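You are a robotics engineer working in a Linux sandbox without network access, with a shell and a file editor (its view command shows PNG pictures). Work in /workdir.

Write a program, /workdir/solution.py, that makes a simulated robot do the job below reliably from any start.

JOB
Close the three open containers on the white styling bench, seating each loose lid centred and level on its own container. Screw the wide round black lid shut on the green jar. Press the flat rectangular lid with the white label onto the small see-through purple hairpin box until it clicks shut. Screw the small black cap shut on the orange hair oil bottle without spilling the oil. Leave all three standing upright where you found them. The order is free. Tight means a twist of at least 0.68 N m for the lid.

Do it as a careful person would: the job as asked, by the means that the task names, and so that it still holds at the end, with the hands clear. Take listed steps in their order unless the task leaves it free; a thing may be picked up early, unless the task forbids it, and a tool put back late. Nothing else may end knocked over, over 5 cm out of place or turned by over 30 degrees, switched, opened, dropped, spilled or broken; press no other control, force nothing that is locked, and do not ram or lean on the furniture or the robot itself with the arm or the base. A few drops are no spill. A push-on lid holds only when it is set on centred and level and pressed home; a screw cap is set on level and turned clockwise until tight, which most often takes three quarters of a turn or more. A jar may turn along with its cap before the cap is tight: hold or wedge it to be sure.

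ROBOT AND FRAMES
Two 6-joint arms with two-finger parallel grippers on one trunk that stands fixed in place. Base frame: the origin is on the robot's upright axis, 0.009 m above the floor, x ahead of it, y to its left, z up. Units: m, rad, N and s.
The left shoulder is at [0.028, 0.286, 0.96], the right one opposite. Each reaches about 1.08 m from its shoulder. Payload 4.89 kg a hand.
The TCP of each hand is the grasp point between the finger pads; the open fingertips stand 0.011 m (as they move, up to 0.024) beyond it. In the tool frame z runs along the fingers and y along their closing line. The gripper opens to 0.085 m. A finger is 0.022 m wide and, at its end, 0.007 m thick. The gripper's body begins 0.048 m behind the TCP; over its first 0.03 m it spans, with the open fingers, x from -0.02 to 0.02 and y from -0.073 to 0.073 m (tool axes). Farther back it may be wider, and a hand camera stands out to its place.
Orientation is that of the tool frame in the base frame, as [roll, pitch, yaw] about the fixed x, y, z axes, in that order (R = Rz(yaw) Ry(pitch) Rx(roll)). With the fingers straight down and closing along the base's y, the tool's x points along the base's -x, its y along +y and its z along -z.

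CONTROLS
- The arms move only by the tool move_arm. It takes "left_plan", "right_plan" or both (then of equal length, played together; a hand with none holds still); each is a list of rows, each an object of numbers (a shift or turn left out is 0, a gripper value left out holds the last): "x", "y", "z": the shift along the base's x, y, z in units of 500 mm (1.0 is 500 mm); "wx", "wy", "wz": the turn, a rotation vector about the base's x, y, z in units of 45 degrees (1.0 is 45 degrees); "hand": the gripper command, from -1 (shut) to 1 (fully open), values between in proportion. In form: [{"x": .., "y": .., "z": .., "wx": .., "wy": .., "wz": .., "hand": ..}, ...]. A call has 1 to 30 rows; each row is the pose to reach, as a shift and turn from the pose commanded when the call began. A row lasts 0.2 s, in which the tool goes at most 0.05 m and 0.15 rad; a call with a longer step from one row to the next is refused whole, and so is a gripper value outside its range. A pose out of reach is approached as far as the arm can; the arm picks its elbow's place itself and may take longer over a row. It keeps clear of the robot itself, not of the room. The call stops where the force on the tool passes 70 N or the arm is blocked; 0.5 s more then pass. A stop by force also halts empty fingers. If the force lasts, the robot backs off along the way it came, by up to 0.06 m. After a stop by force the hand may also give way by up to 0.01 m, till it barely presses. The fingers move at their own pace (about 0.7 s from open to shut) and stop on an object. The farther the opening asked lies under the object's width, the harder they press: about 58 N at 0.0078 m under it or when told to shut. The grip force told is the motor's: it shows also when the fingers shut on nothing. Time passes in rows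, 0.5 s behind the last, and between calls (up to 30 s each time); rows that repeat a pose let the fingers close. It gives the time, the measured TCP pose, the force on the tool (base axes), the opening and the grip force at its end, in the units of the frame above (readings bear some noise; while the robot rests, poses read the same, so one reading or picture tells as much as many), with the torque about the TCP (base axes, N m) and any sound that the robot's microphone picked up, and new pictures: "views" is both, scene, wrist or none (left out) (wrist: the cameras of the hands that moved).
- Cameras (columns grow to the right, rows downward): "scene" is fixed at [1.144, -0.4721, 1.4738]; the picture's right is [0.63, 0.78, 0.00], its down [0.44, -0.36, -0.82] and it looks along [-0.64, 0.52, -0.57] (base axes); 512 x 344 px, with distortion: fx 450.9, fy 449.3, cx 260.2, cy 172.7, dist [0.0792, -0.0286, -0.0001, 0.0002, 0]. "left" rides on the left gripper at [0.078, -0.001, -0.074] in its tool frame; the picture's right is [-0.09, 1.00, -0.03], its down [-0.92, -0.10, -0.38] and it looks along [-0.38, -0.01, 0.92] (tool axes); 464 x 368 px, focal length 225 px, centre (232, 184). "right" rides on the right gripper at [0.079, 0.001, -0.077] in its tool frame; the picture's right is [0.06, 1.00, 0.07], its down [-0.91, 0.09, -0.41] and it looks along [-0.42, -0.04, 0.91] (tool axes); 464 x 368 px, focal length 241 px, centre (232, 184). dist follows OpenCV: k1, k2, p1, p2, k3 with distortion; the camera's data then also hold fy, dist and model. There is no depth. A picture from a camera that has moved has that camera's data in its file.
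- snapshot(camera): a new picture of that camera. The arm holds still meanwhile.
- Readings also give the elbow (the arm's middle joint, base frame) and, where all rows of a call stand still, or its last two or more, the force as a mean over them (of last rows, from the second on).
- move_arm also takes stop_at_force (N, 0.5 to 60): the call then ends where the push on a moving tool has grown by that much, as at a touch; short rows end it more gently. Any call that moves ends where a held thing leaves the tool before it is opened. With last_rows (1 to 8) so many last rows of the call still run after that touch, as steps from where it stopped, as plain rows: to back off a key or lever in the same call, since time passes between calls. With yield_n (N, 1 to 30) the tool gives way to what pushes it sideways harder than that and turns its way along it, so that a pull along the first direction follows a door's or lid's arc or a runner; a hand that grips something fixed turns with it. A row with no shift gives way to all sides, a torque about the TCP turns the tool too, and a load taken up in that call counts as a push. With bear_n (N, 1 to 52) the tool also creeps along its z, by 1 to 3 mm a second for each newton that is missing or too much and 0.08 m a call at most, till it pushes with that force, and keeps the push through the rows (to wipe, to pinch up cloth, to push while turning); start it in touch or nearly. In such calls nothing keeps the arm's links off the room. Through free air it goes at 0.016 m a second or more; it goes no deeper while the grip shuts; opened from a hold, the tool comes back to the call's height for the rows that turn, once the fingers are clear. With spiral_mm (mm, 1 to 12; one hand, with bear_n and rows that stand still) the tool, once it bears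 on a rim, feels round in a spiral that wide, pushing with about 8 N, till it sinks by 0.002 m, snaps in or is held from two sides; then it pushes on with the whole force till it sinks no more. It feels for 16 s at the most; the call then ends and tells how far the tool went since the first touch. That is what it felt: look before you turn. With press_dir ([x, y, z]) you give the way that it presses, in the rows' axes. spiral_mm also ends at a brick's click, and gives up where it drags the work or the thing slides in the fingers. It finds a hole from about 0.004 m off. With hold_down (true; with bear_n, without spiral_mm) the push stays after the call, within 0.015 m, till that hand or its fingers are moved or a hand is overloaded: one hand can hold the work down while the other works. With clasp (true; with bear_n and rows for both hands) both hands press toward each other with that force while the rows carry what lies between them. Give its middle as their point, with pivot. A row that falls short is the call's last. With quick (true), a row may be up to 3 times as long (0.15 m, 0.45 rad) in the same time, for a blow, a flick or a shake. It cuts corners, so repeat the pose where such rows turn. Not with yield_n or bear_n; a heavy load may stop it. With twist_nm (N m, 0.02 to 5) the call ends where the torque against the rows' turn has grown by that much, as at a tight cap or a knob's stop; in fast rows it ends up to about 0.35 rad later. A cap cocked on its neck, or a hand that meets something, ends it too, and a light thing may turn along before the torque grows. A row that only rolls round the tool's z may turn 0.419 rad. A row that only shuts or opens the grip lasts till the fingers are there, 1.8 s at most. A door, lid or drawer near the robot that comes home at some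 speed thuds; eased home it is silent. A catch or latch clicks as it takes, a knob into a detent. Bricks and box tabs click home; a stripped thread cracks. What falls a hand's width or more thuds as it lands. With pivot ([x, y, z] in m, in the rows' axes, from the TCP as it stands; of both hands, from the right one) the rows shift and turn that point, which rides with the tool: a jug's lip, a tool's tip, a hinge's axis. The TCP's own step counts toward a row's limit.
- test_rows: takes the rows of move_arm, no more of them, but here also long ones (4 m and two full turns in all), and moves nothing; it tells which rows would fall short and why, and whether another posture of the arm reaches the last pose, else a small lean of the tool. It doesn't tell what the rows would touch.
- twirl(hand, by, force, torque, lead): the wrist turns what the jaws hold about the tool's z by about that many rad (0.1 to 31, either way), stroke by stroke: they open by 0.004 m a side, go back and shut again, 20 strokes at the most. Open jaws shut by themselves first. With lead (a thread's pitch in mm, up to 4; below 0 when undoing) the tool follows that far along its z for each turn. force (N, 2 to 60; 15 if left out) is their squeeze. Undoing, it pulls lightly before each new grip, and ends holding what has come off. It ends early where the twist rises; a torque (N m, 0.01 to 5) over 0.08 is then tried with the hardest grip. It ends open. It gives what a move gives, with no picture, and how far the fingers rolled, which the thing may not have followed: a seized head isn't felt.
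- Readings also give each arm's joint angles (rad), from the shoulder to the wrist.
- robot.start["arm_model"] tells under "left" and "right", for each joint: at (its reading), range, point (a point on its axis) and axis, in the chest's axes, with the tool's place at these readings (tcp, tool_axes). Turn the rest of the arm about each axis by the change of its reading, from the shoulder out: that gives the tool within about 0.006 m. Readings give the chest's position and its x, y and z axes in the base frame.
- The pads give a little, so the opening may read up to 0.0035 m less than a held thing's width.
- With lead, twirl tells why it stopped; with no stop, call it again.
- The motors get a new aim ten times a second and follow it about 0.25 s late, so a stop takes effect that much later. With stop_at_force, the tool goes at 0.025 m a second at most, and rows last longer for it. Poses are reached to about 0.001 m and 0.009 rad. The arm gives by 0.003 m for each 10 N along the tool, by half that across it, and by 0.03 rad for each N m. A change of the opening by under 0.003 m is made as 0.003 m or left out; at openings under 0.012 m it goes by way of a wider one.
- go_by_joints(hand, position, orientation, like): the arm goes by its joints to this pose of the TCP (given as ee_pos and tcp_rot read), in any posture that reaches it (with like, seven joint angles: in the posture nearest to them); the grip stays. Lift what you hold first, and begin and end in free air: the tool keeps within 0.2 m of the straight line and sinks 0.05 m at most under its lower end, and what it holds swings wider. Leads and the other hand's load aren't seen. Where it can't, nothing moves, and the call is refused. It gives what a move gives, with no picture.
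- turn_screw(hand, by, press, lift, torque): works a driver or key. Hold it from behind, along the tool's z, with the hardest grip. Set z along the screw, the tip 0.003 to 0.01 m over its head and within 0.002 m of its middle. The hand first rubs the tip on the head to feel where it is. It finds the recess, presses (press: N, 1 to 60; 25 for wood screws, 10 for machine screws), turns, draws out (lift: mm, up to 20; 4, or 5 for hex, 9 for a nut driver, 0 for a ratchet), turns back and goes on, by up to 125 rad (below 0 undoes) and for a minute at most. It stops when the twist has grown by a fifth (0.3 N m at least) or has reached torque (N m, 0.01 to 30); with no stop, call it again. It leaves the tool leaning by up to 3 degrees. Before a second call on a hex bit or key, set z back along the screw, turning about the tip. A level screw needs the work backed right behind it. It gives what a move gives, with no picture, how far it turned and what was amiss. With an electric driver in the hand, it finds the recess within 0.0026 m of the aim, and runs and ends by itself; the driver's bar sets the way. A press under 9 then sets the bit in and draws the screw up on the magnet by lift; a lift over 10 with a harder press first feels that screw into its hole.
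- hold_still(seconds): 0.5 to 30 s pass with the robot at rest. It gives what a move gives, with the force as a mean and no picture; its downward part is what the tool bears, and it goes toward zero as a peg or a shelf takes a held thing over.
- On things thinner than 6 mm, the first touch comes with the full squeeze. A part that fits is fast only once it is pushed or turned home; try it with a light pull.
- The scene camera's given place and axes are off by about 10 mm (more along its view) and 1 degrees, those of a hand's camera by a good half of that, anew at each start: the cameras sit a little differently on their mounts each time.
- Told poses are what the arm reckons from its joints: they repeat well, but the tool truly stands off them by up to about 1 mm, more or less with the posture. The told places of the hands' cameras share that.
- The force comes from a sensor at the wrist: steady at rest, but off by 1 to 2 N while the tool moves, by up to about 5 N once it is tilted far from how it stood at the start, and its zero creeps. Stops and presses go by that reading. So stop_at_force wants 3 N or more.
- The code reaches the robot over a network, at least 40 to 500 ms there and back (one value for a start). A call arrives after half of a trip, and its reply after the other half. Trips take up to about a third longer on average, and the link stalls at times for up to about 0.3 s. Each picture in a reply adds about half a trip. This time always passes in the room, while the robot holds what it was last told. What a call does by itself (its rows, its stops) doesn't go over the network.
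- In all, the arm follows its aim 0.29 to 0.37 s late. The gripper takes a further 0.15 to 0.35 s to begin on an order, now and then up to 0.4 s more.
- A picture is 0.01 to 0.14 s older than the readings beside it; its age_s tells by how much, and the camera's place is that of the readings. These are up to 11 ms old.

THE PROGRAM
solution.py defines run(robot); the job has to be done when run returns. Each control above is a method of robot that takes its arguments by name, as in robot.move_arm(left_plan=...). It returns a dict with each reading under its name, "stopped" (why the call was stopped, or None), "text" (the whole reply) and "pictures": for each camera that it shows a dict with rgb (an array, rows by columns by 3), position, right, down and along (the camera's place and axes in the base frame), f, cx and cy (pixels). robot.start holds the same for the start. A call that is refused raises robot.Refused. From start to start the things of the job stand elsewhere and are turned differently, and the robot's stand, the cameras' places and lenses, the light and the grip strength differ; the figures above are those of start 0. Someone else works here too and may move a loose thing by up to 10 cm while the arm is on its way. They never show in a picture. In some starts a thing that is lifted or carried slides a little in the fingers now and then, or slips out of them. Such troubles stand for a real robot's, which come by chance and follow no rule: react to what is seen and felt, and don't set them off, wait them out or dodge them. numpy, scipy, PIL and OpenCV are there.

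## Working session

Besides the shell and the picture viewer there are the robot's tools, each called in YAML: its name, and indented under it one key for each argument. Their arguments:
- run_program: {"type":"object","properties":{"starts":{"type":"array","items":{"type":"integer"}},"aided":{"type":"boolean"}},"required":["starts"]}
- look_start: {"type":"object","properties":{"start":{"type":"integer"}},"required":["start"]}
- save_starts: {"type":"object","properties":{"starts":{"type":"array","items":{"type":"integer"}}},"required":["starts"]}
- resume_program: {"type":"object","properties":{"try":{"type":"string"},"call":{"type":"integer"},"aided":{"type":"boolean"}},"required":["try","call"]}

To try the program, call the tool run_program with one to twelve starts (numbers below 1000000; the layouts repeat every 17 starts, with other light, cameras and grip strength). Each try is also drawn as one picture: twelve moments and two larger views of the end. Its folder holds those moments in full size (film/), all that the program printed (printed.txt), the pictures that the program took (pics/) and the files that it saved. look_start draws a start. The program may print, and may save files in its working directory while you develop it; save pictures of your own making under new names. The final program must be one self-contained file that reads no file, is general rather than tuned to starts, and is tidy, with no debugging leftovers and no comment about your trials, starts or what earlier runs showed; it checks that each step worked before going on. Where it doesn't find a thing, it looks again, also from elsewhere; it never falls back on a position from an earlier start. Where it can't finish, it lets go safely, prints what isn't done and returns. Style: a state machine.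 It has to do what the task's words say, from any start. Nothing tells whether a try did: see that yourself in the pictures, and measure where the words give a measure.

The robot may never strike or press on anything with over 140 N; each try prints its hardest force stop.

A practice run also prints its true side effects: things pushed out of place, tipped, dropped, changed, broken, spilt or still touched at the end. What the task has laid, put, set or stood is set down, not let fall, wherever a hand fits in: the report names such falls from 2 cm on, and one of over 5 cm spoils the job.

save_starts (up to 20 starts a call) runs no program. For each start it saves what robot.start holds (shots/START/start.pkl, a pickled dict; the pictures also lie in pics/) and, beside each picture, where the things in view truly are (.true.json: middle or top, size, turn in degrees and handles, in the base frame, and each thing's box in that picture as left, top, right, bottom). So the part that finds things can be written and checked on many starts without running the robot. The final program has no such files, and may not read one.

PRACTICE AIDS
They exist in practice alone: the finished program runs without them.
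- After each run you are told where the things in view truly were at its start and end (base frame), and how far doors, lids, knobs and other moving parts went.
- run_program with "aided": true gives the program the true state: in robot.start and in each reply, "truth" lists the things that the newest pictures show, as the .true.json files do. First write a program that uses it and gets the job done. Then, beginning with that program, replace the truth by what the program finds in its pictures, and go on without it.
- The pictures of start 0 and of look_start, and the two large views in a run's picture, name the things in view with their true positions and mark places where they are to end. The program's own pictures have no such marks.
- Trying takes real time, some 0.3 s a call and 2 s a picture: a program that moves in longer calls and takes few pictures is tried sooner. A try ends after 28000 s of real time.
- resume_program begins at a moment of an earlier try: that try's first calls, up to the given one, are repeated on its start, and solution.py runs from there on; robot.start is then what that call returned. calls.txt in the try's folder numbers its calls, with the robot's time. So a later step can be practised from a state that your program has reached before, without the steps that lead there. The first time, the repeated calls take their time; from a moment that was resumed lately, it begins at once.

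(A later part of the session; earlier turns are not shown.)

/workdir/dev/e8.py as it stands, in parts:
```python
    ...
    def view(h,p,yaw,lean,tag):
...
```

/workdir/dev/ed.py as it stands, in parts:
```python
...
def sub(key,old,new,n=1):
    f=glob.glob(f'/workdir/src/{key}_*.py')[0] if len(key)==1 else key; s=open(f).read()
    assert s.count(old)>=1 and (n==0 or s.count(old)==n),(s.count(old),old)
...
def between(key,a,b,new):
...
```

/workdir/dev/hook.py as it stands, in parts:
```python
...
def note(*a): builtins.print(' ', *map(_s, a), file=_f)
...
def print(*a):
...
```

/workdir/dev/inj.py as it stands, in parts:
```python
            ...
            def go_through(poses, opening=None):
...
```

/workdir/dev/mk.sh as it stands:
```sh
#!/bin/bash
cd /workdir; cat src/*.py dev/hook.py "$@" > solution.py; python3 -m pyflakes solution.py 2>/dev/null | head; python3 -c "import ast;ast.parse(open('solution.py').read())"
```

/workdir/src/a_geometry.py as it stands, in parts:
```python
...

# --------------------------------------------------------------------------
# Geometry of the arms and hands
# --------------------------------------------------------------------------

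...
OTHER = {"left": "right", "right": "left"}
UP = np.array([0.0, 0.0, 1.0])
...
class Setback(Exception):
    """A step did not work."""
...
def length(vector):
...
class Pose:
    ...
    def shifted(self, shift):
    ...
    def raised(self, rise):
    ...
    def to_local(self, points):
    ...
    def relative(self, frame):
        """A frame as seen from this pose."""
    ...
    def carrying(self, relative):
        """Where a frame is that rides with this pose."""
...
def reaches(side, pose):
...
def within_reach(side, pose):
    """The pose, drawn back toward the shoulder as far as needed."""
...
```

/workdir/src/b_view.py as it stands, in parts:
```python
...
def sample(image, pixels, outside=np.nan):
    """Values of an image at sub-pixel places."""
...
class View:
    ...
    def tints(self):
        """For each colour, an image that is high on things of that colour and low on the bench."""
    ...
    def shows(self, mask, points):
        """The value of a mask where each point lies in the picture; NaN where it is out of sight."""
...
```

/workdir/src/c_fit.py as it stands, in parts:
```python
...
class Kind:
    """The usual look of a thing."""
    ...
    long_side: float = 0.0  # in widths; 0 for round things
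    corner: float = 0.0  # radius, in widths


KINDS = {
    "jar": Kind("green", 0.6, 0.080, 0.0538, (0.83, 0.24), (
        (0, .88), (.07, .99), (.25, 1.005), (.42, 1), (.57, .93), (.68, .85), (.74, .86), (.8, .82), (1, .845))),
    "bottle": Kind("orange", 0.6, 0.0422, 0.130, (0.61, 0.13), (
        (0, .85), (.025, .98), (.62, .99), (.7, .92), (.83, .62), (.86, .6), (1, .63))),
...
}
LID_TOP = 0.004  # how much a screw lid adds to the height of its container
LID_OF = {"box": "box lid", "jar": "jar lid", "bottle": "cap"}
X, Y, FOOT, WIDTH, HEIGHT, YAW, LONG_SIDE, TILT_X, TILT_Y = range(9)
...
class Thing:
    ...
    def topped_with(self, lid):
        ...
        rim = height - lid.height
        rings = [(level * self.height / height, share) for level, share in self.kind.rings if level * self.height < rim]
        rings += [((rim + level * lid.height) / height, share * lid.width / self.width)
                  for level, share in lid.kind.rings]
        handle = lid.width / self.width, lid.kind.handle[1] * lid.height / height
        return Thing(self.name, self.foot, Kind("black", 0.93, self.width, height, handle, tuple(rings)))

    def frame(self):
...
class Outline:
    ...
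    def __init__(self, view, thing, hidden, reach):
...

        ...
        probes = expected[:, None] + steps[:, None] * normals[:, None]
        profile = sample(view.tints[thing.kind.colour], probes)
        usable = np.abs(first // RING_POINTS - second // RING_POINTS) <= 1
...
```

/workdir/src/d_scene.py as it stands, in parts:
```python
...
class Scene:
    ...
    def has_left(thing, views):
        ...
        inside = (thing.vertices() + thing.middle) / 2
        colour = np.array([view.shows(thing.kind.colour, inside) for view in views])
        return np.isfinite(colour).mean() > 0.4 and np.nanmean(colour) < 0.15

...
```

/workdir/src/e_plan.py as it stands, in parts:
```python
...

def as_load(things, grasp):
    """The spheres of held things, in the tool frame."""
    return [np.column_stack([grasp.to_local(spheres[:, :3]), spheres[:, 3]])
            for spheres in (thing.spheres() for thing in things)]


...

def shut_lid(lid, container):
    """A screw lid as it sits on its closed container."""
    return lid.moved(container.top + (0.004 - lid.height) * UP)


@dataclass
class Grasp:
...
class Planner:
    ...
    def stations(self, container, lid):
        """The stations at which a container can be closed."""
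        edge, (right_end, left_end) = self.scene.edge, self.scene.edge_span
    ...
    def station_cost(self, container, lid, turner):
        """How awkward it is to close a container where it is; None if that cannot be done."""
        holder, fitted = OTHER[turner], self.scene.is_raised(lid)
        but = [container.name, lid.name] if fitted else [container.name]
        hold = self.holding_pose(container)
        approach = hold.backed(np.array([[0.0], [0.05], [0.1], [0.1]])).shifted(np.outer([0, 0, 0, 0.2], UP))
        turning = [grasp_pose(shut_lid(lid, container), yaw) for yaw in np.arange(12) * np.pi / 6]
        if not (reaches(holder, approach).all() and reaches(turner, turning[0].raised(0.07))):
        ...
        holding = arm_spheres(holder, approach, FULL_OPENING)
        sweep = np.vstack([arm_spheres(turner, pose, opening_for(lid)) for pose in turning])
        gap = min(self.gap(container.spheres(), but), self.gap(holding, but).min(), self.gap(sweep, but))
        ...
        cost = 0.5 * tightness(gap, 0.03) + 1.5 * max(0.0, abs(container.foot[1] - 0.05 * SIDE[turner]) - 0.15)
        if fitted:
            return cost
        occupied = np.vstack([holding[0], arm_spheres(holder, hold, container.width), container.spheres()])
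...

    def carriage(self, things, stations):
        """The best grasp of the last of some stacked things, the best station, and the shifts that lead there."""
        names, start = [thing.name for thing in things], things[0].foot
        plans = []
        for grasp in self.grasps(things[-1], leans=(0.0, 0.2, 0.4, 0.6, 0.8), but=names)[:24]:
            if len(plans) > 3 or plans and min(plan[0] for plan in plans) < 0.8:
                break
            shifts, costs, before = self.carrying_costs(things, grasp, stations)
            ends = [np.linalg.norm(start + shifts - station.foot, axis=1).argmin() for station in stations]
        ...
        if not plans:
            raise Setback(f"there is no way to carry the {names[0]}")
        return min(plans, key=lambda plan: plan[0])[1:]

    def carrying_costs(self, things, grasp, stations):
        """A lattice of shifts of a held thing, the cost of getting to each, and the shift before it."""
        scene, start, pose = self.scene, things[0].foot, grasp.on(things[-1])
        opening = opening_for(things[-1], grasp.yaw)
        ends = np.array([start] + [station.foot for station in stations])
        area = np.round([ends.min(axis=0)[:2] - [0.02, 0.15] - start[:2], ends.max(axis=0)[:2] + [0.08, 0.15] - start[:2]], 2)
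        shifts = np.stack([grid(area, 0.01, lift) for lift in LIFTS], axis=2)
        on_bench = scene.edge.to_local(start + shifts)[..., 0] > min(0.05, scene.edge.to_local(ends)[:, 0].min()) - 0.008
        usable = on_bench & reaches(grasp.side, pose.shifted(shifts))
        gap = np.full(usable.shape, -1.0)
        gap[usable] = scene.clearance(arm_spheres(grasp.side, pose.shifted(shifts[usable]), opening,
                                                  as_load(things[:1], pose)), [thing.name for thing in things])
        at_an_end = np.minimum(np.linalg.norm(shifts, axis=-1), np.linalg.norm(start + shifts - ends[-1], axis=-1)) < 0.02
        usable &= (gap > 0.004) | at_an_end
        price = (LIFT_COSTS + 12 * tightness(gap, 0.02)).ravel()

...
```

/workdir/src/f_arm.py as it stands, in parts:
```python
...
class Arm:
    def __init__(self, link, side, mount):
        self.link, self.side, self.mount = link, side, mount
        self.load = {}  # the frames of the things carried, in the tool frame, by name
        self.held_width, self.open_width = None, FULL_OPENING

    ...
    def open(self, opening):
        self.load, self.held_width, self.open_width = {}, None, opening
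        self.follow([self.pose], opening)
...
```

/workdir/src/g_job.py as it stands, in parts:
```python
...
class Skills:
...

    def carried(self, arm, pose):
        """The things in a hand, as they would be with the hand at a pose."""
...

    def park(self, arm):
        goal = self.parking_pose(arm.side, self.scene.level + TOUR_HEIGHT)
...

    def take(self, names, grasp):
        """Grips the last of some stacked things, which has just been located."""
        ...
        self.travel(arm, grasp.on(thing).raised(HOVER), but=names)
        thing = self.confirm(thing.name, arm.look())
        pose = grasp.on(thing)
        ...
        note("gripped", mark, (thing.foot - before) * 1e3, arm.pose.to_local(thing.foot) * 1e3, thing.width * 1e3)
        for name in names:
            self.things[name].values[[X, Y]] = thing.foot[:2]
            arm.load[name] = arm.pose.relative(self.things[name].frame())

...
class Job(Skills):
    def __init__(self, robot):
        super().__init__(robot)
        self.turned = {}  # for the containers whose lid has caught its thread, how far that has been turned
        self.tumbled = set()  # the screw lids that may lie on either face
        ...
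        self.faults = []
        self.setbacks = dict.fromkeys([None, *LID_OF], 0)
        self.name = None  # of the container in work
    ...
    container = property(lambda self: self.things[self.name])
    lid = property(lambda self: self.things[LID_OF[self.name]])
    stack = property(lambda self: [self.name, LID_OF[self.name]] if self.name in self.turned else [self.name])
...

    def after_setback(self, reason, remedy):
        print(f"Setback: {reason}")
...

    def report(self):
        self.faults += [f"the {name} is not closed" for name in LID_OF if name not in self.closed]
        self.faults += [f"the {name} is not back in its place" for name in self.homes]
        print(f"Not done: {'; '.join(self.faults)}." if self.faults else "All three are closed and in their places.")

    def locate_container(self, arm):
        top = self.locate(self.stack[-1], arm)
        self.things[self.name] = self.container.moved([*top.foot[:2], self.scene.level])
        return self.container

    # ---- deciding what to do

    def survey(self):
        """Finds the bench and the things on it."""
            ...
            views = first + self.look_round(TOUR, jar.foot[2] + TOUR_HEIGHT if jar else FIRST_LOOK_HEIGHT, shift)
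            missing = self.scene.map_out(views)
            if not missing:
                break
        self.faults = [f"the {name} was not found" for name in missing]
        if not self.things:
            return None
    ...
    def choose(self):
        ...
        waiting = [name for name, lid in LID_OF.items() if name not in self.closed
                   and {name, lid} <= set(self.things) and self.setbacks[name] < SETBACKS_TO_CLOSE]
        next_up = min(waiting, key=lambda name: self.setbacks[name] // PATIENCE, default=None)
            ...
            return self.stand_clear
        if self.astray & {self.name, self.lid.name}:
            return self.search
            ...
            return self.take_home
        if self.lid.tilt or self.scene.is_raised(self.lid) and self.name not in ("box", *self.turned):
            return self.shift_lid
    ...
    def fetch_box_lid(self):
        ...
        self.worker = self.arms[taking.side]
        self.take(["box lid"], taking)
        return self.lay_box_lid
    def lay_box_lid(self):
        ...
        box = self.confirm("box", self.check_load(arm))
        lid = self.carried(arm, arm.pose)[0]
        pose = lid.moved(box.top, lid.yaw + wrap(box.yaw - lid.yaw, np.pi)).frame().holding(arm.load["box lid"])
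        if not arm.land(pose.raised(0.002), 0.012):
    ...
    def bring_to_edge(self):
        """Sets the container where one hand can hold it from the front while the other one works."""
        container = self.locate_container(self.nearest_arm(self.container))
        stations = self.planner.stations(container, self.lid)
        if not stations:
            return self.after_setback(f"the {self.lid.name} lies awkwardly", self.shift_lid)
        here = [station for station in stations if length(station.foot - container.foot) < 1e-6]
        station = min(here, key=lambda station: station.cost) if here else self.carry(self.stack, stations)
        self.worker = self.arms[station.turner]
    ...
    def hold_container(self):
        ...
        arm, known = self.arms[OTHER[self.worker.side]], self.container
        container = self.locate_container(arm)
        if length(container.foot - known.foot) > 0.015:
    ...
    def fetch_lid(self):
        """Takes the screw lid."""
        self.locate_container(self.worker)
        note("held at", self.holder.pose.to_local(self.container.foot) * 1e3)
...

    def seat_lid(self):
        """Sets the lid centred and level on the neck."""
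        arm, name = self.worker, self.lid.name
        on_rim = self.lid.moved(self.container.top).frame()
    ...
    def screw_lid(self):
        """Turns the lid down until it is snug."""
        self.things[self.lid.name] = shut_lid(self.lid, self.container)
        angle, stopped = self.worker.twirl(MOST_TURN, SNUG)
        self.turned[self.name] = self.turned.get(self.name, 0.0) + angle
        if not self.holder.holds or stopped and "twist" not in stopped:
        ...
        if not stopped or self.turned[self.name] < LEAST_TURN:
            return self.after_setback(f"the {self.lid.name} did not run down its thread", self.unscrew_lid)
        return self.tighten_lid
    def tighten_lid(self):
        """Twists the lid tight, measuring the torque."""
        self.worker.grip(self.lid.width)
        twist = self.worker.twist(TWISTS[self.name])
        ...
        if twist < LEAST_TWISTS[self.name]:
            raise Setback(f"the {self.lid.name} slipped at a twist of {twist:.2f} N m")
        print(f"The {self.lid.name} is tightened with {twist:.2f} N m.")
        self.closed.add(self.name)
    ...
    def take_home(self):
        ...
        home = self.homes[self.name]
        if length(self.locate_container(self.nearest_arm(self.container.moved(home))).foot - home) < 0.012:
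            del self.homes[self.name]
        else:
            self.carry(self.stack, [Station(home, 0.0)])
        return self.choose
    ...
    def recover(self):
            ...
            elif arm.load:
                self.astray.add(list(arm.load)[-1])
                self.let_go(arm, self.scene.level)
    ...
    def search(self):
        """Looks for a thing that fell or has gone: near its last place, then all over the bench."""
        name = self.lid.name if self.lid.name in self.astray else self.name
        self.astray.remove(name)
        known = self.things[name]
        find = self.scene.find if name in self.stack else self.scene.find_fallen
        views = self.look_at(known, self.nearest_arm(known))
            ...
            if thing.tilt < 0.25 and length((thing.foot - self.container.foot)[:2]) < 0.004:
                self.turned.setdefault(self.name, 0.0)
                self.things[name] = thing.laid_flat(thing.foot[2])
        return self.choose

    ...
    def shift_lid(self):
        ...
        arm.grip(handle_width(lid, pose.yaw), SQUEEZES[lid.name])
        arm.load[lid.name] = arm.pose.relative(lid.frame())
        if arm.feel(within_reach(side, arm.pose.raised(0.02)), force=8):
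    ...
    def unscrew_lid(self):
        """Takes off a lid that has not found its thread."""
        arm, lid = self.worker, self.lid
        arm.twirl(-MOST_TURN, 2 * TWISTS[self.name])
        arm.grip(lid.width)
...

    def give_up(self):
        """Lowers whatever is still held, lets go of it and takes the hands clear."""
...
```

View /workdir/dev/a.png

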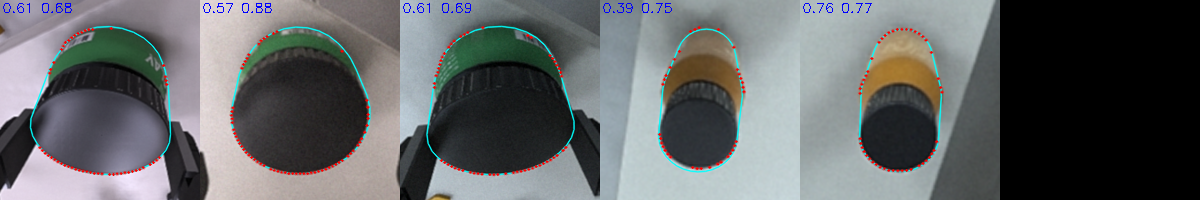

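```bash
cd /workdir && cp -r src /tmp/src_v3 && cat dev/ed.py && cat > /tmp/r1.py <<'EOF'
import sys; sys.path.insert(0,'/workdir/dev')
def sub(f,a,b,n=1):
    p='/workdir/src/'+f; s=open(p).read()
    assert s.count(a)>=1,(f,a)
    assert n==0 or s.count(a)==n,(f,a,s.count(a))
    open(p,'w').write(s.replace(a,b))
c='c_fit.py'
sub(c,'''    corner: float = 0.0  # radius, in widths
''','''    corner: float = 0.0  # radius, in widths
    parts: tuple = ()  # of a container with its screw lid on: these two

    @property
    def colours(self):
        return [part.kind.colour for part in self.parts] or [self.colour]
''')
sub(c,'LID_TOP = 0.004','LID_TOP = 0.005')
sub(c,'''        rings = [(level * self.height / height, share) for level, share in self.kind.rings if level * self.height < rim]
        rings += [((rim + level * lid.height) / height, share * lid.width / self.width)
                  for level, share in lid.kind.rings]
        handle = lid.width / self.width, lid.kind.handle[1] * lid.height / height
        return Thing(self.name, self.foot, Kind("black", 0.93, self.width, height, handle, tuple(rings)))
''','''        below = [(level * self.height / height, share) for level, share in self.kind.rings if level * self.height < rim]
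        above = [((rim + level * lid.height) / height, share * lid.width / self.width) for level, share in lid.kind.rings]
        handle = lid.width / self.width, 0.85 * lid.height / height
        kind = Kind(lid.kind.colour, 0.93, self.width, height, handle, (*below, *above), parts=(self, lid))
        return Thing(self.name, self.foot, kind)
''')
sub(c,'profile = sample(view.tints[thing.kind.colour], probes)','profile = sum(sample(view.tints[colour], probes) for colour in thing.kind.colours)')
d='d_scene.py'
sub(d,'''        colour = np.array([view.shows(thing.kind.colour, inside) for view in views])
        return np.isfinite(colour).mean() > 0.4 and np.nanmean(colour) < 0.15''','''        shown = np.array([sum(view.shows(colour, inside) for colour in thing.kind.colours) for view in views])
        return np.isfinite(shown).mean() > 0.4 and np.nanmean(shown) < 0.15''')
e='e_plan.py'
sub(e,'''def as_load(things, grasp):
    """The spheres of held things, in the tool frame."""
    return [np.column_stack([grasp.to_local(spheres[:, :3]), spheres[:, 3]])
            for spheres in (thing.spheres() for thing in things)]
''','''def as_load(thing, grasp):
    """The spheres of a held thing, in the tool frame."""
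    return list(thing.placed(grasp.relative(thing.frame())).spheres())
''')
sub(e,'''def shut_lid(lid, container):
    """A screw lid as it sits on its closed container."""
    return lid.moved(container.top + (0.004 - lid.height) * UP)


''','')
sub(e,'"""The stations at which a container can be closed."""','"""The stations at which a container can be closed. `lid` is None if it is on already."""')
sub(e,'''        holder, fitted = OTHER[turner], self.scene.is_raised(lid)
        but = [container.name, lid.name] if fitted else [container.name]
''','''        holder, but = OTHER[turner], [container.name]
        closed = container.topped_with(lid) if lid else container
''')
sub(e,'grasp_pose(shut_lid(lid, container), yaw)','grasp_pose(closed, yaw)')
sub(e,'arm_spheres(turner, pose, opening_for(lid))','arm_spheres(turner, pose, opening_for(closed))')
sub(e,'''        if fitted:
            return cost''','''        if lid is None:
            return cost''')
sub(e,'''    def carriage(self, things, stations):
        """The best grasp of the last of some stacked things, the best station, and the shifts that lead there."""
        names, start = [thing.name for thing in things], things[0].foot
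        plans = []
        for grasp in self.grasps(things[-1], leans=(0.0, 0.2, 0.4, 0.6, 0.8), but=names)[:24]:''','''    def carriage(self, container, stations):
        """The best grasp of a container, the best of some stations, and the shifts that lead there."""
        start, plans = container.foot, []
        for grasp in self.grasps(container, leans=(0.0, 0.2, 0.4, 0.6, 0.8))[:24]:''')
sub(e,'self.carrying_costs(things, grasp, stations)','self.carrying_costs(container, grasp, stations)')
sub(e,'carry the {names[0]}','carry the {container.name}')
sub(e,'''    def carrying_costs(self, things, grasp, stations):
        """A lattice of shifts of a held thing, the cost of getting to each, and the shift before it."""
        scene, start, pose = self.scene, things[0].foot, grasp.on(things[-1])
        opening = opening_for(things[-1], grasp.yaw)
        ends = np.array([start] + [station.foot for station in stations])
        area = np.round([ends.min(axis=0)[:2] - [0.02, 0.15] - start[:2], ends.max(axis=0)[:2] + [0.08, 0.15] - start[:2]], 2)
        shifts = np.stack([grid(area, 0.01, lift) for lift in LIFTS], axis=2)
        on_bench = scene.edge.to_local(start + shifts)[..., 0] > min(0.05, scene.edge.to_local(ends)[:, 0].min()) - 0.008
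        usable = on_bench & reaches(grasp.side, pose.shifted(shifts))
        gap = np.full(usable.shape, -1.0)
        gap[usable] = scene.clearance(arm_spheres(grasp.side, pose.shifted(shifts[usable]), opening,
                                                  as_load(things[:1], pose)), [thing.name for thing in things])
        at_an_end = np.minimum(np.linalg.norm(shifts, axis=-1), np.linalg.norm(start + shifts - ends[-1], axis=-1)) < 0.02
        usable &= (gap > 0.004) | at_an_end
''','''    def carrying_costs(self, container, grasp, stations):
        """A lattice of shifts of a held container, the cost of getting to each, and the shift before it."""
        scene, start, pose = self.scene, container.foot, grasp.on(container)
        ends = np.array([start] + [station.foot for station in stations])
        area = np.array([ends.min(axis=0)[:2] - [0.02, 0.15], ends.max(axis=0)[:2] + [0.08, 0.15]])
        shifts = np.stack([grid(np.round(area - start[:2], 2), 0.01, lift) for lift in LIFTS], axis=2)
        least_inset = min(0.05, scene.edge.to_local(ends)[:, 0].min()) - 0.008
        usable = (scene.edge.to_local(start + shifts)[..., 0] > least_inset) & reaches(grasp.side, pose.shifted(shifts))
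        spheres = arm_spheres(grasp.side, pose.shifted(shifts[usable]), opening_for(container, grasp.yaw),
                              as_load(container, pose))
        gap = np.full(usable.shape, -1.0)
        gap[usable] = scene.clearance(spheres, [container.name])
        to_an_end = np.minimum(*(np.linalg.norm(start + shifts - end, axis=-1) for end in ends[[0, -1]]))
        usable &= (gap > 0.004) | (to_an_end < 0.02)
''')
f='f_arm.py'
sub(f,'''        self.load = {}  # the frames of the things carried, in the tool frame, by name
''','''        self.load = self.load_frame = None  # the name of the thing carried, and where that sits in the tool frame
''')
sub(f,'self.load, self.held_width, self.open_width = {}, None, opening','self.load, self.held_width, self.open_width = None, None, opening')
sub(f,'        self.load = {}\n','        self.load = None\n')
EOF
python3 /tmp/r1.py; cat dev/inj.py /tmp/f2.py /tmp/f3.py /tmp/f4.py
```

```text
import glob
def sub(key,old,new,n=1):
    f=glob.glob(f'/workdir/src/{key}_*.py')[0] if len(key)==1 else key; s=open(f).read()
    assert s.count(old)>=1 and (n==0 or s.count(old)==n),(s.count(old),old)
    open(f,'w').write(s.replace(old,new))
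def between(key,a,b,new):
    f=glob.glob(f'/workdir/src/{key}_*.py')[0] if len(key)==1 else key; s=open(f).read()
    assert s.count(a)==1,(s.count(a),a); i=s.index(a); j=s.index(b,i) if b else len(s)
    open(f,'w').write(s[:i]+new+s[j:])
def inject_error(p, errors):
    """errors: name -> (dx, dy, tiltx, tilty, yaw) added once to the believed load frame after check_load"""
    job = p.job; cl = job.check_load
    def check_load(arm):
        v = cl(arm); n = list(arm.load)[-1]
        if len(arm.load) == 1 and n in errors:
            e = errors.pop(n); f = arm.load[n]; note('INJECT error', n, e)
            arm.load[n] = Pose(f.at + [e[0] * 1e-3, e[1] * 1e-3, 0], turn(np.radians(e[2:])) @ f.axes)
        return v
    job.check_load = check_load
def inject_drop(p, drops):
    """drops: name -> number of poses before the end of its first long carrying move"""
    job = p.job
    for arm in job.arms.values():
        def patch(arm=arm, gt=arm.go_through):
            def go_through(poses, opening=None):
                n = '+'.join(arm.load)
                if n in drops and len(poses) > 4:
                    k = max(1, len(poses) - drops.pop(n)); w = arm.opening
                    note('INJECT drop', n, k, 'of', len(poses), (poses[k - 1].at[2] - job.scene.level) * 1e3)
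                    gt(poses[:k]); arm.follow([arm.pose], w + 0.012); arm.held_width = 0.0
                    raise Setback('injected drop of ' + n)
                gt(poses, opening)
            arm.go_through = go_through
        patch()
def which(p):
    t = p.start['truth']; t = t if isinstance(t, list) else t['things']
    return round([x for x in t if x['name'] == 'hair clay jar'][0]['centre'][1] * 1e3)
def DEV_INIT(p):
    job = p.job; rng = np.random.default_rng(int(abs(p.start['left_ee_pos'][0]) * 1e5)); done = set()
    loc = job.locate
    def locate(name, arm):
        t = loc(name, arm)
        if name not in done and job.name not in job.turned and not (job.holder and name == job.name):
            done.add(name)
            for _ in range(50):
                d = heading(rng.uniform(0, 6.3)) * rng.uniform(0.015, 0.1)
                m = t.moved(t.foot + d, t.yaw + rng.uniform(-.5, .5))
                if job.scene.clearance(m.spheres(), [name]) > 0.025 and job.scene.inset(m.foot) > 0.05: break
            else: return t
            note('INJECT shift', name, d * 1e3); job.things[name] = t = m
        return t
    job.locate = locate
def DEV_INIT(p):
    if which(p) == -263: inject_error(p, {'box lid': (0, 0, 5, 0, 0), 'jar lid': (0, 0, 0, 5, 0), 'cap': (0, 0, 0, 8, 0)})
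    else: inject_error(p, {'box lid': (2, 2, 0, 0, 4), 'jar lid': (4, 2, 0, 0, 0), 'cap': (3, 2, 0, 0, 0)})
def DEV_INIT(p):
    w = which(p)
    if w == -263: inject_drop(p, {'box lid': 2, 'jar lid': 0, 'bottle': 3, 'cap': 0, 'bottle+cap': 4})
    elif w == -138: inject_drop(p, {'jar lid': 2, 'jar+jar lid': 5}); p.job.setbacks['bottle'] = p.job.setbacks['box'] = 12
```

```bash
cd /workdir && cat > /tmp/r2.py <<'EOF'
import sys; sys.path.insert(0,'/workdir/dev')
from ed import *
sub('e','''    return list(thing.placed(grasp.relative(thing.frame())).spheres())
''','''    spheres = thing.spheres()
    return [np.column_stack([grasp.to_local(spheres[:, :3]), spheres[:, 3]])]
''')
between('g','    def carried(self, arm, pose):','    def park(self','''    def carried(self, arm, pose=None):
        """The thing in a hand, as it is or as it would be with the hand at a pose."""
        return self.things[arm.load].placed((pose or arm.pose).carrying(arm.load_frame))

    def travel(self, arm, goal, opening=None, but=()):
        """Takes a hand to a pose by a free way, after getting the other one out of the way if that is idle."""
        other = self.arms[OTHER[arm.side]]
        if other is not self.holder:
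            self.park(other)
        load = as_load(self.carried(arm), arm.pose) if arm.load else ()
        self.pass_by(arm, goal, max(arm.opening, opening or 0.0), load, [*but, arm.load])
        if opening is not None and abs(opening - arm.opening) > 0.002:
            arm.open(opening)

''')
between('g','    def take(self, names, grasp):','        thing = self.confirm(thing.name','''    def take(self, thing, grasp):
        """Grips a thing that has just been located."""
        arm = self.arms[grasp.side]
        if self.recent[0].mount is not arm.mount and length(self.locate(thing.name, arm).foot - thing.foot) > 0.006:
            raise Setback(f"the {thing.name} has been moved")
        opening, width = opening_for(thing, grasp.yaw), handle_width(thing, grasp.yaw)
        arm.open(opening)
        self.travel(arm, grasp.on(thing).raised(HOVER), but=[thing.name])
''')
between('g','        for name in names:\n','\n\n# ----------------------','''        arm.load, arm.load_frame = thing.name, arm.pose.relative(thing.frame())

    def check_load(self, arm):
        """Looks at how the gripped thing sits in the fingers, notes it if it has slid, and returns the view."""
        view, thing = arm.look(), self.carried(arm)
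        if not arm.holds:
            raise Setback(f"the {thing.name} has slipped out of the fingers")
        as_taken = self.scene.measure(thing, [view], {}, ())
        spreads = {X: 0.004, Y: 0.004, FOOT: 0.006, YAW: 0.05, TILT_X: 0.05, TILT_Y: 0.05}
        as_fitted = self.scene.measure(thing, [view], spreads, (22, 22, 16, 12, 8, 5, 3, 2.5))
        note("load", thing.name, as_taken, as_fitted, (thing.foot - self.carried(arm).foot) @ arm.pose.axes * 1e3, np.degrees(thing.tilt))
        if as_fitted > max(SURE, as_taken + 0.2):
            arm.load_frame = arm.pose.relative(thing.frame())
        return view

    def carry(self, container, stations):
        """Carries a container that has just been located low over the bench to the best of some stations."""
        grasp, station, way = self.planner.carriage(container, stations)
        arm = self.arms[grasp.side]
        self.take(container, grasp)
        self.homes.setdefault(container.name, self.carried(arm).foot)
        arm.go_through([arm.pose.shifted(shift) for shift in way])
        self.check_load(arm)
        self.set_down(arm)
        return station

    def put_aside(self, arm, axes):
        """Sets what a hand carries on a free spot of the bench, with the hand turned to `axes`."""
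        pose = Pose(arm.pose.at, axes)
        thing = self.carried(arm, pose)
        drop = thing.lowest - self.scene.level
        homes = [[*home, self.things[name].radius] for name, home in self.homes.items()]
        planner = Planner(self.scene, np.vstack([self.arms[OTHER[arm.side]].spheres, *homes]))
        spot = planner.free_spot(arm.side, pose.raised(-drop), arm.open_width, as_load(thing, pose), [thing.name])
        self.travel(arm, spot.raised(max(drop, 0.015)))
        self.set_down(arm)

    def set_down(self, arm):
        """Lowers what a hand carries until it stands on the bench, and lets go."""
        thing = self.carried(arm)
        if not arm.feel(arm.pose.raised(self.scene.level - thing.lowest - 0.02), 0.0015):
            raise Setback(f"the {thing.name} did not come to stand on the bench")
        self.let_go(arm, self.scene.level)

    def let_go(self, arm, level=None):
        """Opens a hand and lifts it clear. What it carried is noted as standing upright, at `level` if given."""
        if arm.load:
            thing = self.carried(arm)
            self.things[thing.name] = thing.moved([*thing.foot[:2], level or thing.foot[2]])
        arm.open(arm.open_width)
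        arm.go(within_reach(arm.side, arm.pose.raised(HOVER)), 0.015)
''')
between('g','        self.turned = {}','        self.setbacks = dict','''        self.missing = list(KINDS)
        self.turned = {}  # how far the lid of each container has been turned on its thread
        self.tumbled = set()  # the screw lids that may lie on either face
        self.closed = set()
''')
between('g','    lid = property(lambda self: self.things[LID_OF','    def after_setback','''    lid_name = property(lambda self: LID_OF[self.name])
    lid = property(lambda self: self.things.get(self.lid_name))  # None while it sits on its thread

    def run(self):
        state = self.survey
        while state:
            try:
                note("STATE", state.__name__, self.name)
                state = state()
            except Setback as setback:
                state = self.after_setback(setback, self.survey if self.scene.room is None else self.recover)
        self.report()

''')
between('g','    def report(self):','    # ---- deciding','''    def report(self):
        faults = [f"the {name} was not found" for name in self.missing]
        faults += [f"the {name} is not closed" for name in LID_OF if name not in self.closed]
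        faults += [f"the {name} is not back in its place" for name in self.homes]
        print(f"Not done: {'; '.join(faults)}." if faults else "All three are closed and in their places.")

    def join(self):
        """Notes that the screw lid sits on its thread. From then on the two count as one thing."""
        if self.lid:
            self.things[self.name] = self.container.topped_with(self.things.pop(self.lid_name))
            self.turned[self.name] = 0.0

''')
sub('g','''            missing = self.scene.map_out(views)
            if not missing:
                break
        self.faults = [f"the {name} was not found" for name in missing]
''','''            self.missing = self.scene.map_out(views)
            if not self.missing:
                break
''')
sub('g','and {name, lid} <= set(self.things) and','and {name, lid}.isdisjoint(self.missing) and')
sub('g','{self.name, self.lid.name}','{self.name, self.lid_name}')
sub('g','if self.lid.tilt or self.scene.is_raised(self.lid) and self.name not in ("box", *self.turned):','if self.lid and (self.lid.tilt or self.lid.is_round and self.scene.is_raised(self.lid)):')
sub('g','self.take(["box lid"], taking)','self.take(self.lid, taking)')
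sub('g','''        container = self.locate_container(self.nearest_arm(self.container))
        stations = self.planner.stations(container, self.lid)
        if not stations:
            return self.after_setback(f"the {self.lid.name} lies awkwardly", self.shift_lid)
''','''        container = self.locate(self.name, self.nearest_arm(self.container))
        stations = self.planner.stations(container, self.lid)
        if not stations:
            remedy = self.shift_lid if self.lid else self.choose
            return self.after_setback(f"there is no room to hold the {self.name} and fetch its lid", remedy)
''')
sub('g','self.carry(self.stack, stations)','self.carry(container, stations)')
sub('g','container = self.locate_container(arm)','container = self.locate(self.name, arm)')
between('g','        self.locate_container(self.worker)','    def seat_lid','''        container = self.locate(self.name, self.worker)
        note("held at", self.holder.pose.to_local(self.container.foot) * 1e3)
        if self.holder.pose.to_local(container.foot)[2] > 0.03 or not self.holder.holds:
            raise Setback(f"the {self.name} is not held")
        thing = self.locate(self.lid_name, self.worker) if self.lid else container
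        grasps = self.planner.grasps(thing, [self.worker.side])
        if not grasps:
            raise Setback(f"the {self.lid_name} cannot be gripped while the {self.name} is held there")
        self.take(thing, grasps[0])
        return self.seat_lid if self.lid else self.screw_lid

''')
sub('g','arm, name = self.worker, self.lid.name','arm, name = self.worker, self.lid_name')
sub('g','arm.load[name]','arm.load_frame',0)
sub('g','lid = self.carried(arm, arm.pose)[0]','lid = self.carried(arm)')
sub('g','arm.load["box lid"]','arm.load_frame')
sub('g','''        self.things[self.lid.name] = shut_lid(self.lid, self.container)
''','''        self.join()
''')
sub('g','self.turned[self.name] = self.turned.get(self.name, 0.0) + angle','self.turned[self.name] += angle')
sub('g','the {self.lid.name} did not run','the {self.lid_name} did not run')
sub('g','self.worker.grip(self.lid.width)','self.worker.grip(handle_width(self.container))')
sub('g','the {self.lid.name} slipped','the {self.lid_name} slipped')
sub('g','The {self.lid.name} is tight','The {self.lid_name} is tight')
sub('g','''        if length(self.locate_container(self.nearest_arm(self.container.moved(home))).foot - home) < 0.012:
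            del self.homes[self.name]
        else:
            self.carry(self.stack, [Station(home, 0.0)])''','''        container = self.locate(self.name, self.nearest_arm(self.container.moved(home)))
        if length(container.foot - home) < 0.012:
            del self.homes[self.name]
        else:
            self.carry(container, [Station(home, 0.0)])''')
sub('g','self.astray.add(list(arm.load)[-1])','self.astray.add(arm.load)')
sub('g','name = self.lid.name if self.lid.name in self.astray else self.name','name = self.lid_name if self.lid_name in self.astray else self.name')
sub('g','if name in self.stack else','if name == self.name else')
sub('g','''                self.turned.setdefault(self.name, 0.0)
                self.things[name] = thing.laid_flat(thing.foot[2])
''','''                self.join()
''')
sub('g','        name = self.lid.name\n','        name = self.lid_name\n')
sub('g','arm.load[lid.name] = arm.pose.relative(lid.frame())','arm.load, arm.load_frame = lid.name, arm.pose.relative(lid.frame())')
between('g','''        arm, lid = self.worker, self.lid
        arm.twirl(''','    def give_up','''        arm, (container, lid) = self.worker, self.container.kind.parts
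        arm.twirl(-MOST_TURN, 2 * TWISTS[self.name])
        arm.grip(lid.width)
        if arm.feel(arm.pose.raised(LID_HOVER), force=10):
            arm.open(arm.open_width)
            raise Setback(f"the {lid.name} does not come off")
        self.things.update({self.name: container.moved(self.container.foot), lid.name: lid})
        arm.load, arm.load_frame = lid.name, grasp_pose(lid, arm.pose.yaw).relative(lid.frame())
        return self.recover

''')
f='/workdir/dev/inj.py'
sub(f,"n = list(arm.load)[-1]","n = arm.load"); sub(f,"len(arm.load) == 1 and ",""); sub(f,"arm.load[n]","arm.load_frame",0)
sub(f,"n = '+'.join(arm.load)","n = arm.load and arm.load + ('+' if job.things[arm.load].kind.parts else '')")
sub('/tmp/f4.py',"'bottle+cap'","'bottle+'"); sub('/tmp/f4.py',"'jar+jar lid'","'jar+'")
EOF
python3 /tmp/r2.py && dev/mk.sh && grep -n "stack\|shut_lid\|locate_container\|faults" src/*.py | grep -v "np\.\w*stack"
```

```text
src/g_job.py:260:        faults = [f"the {name} was not found" for name in self.missing]
src/g_job.py:261:        faults += [f"the {name} is not closed" for name in LID_OF if name not in self.closed]
src/g_job.py:262:        faults += [f"the {name} is not back in its place" for name in self.homes]
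src/g_job.py:263:        print(f"Not done: {'; '.join(faults)}." if faults else "All three are closed and in their places.")
```

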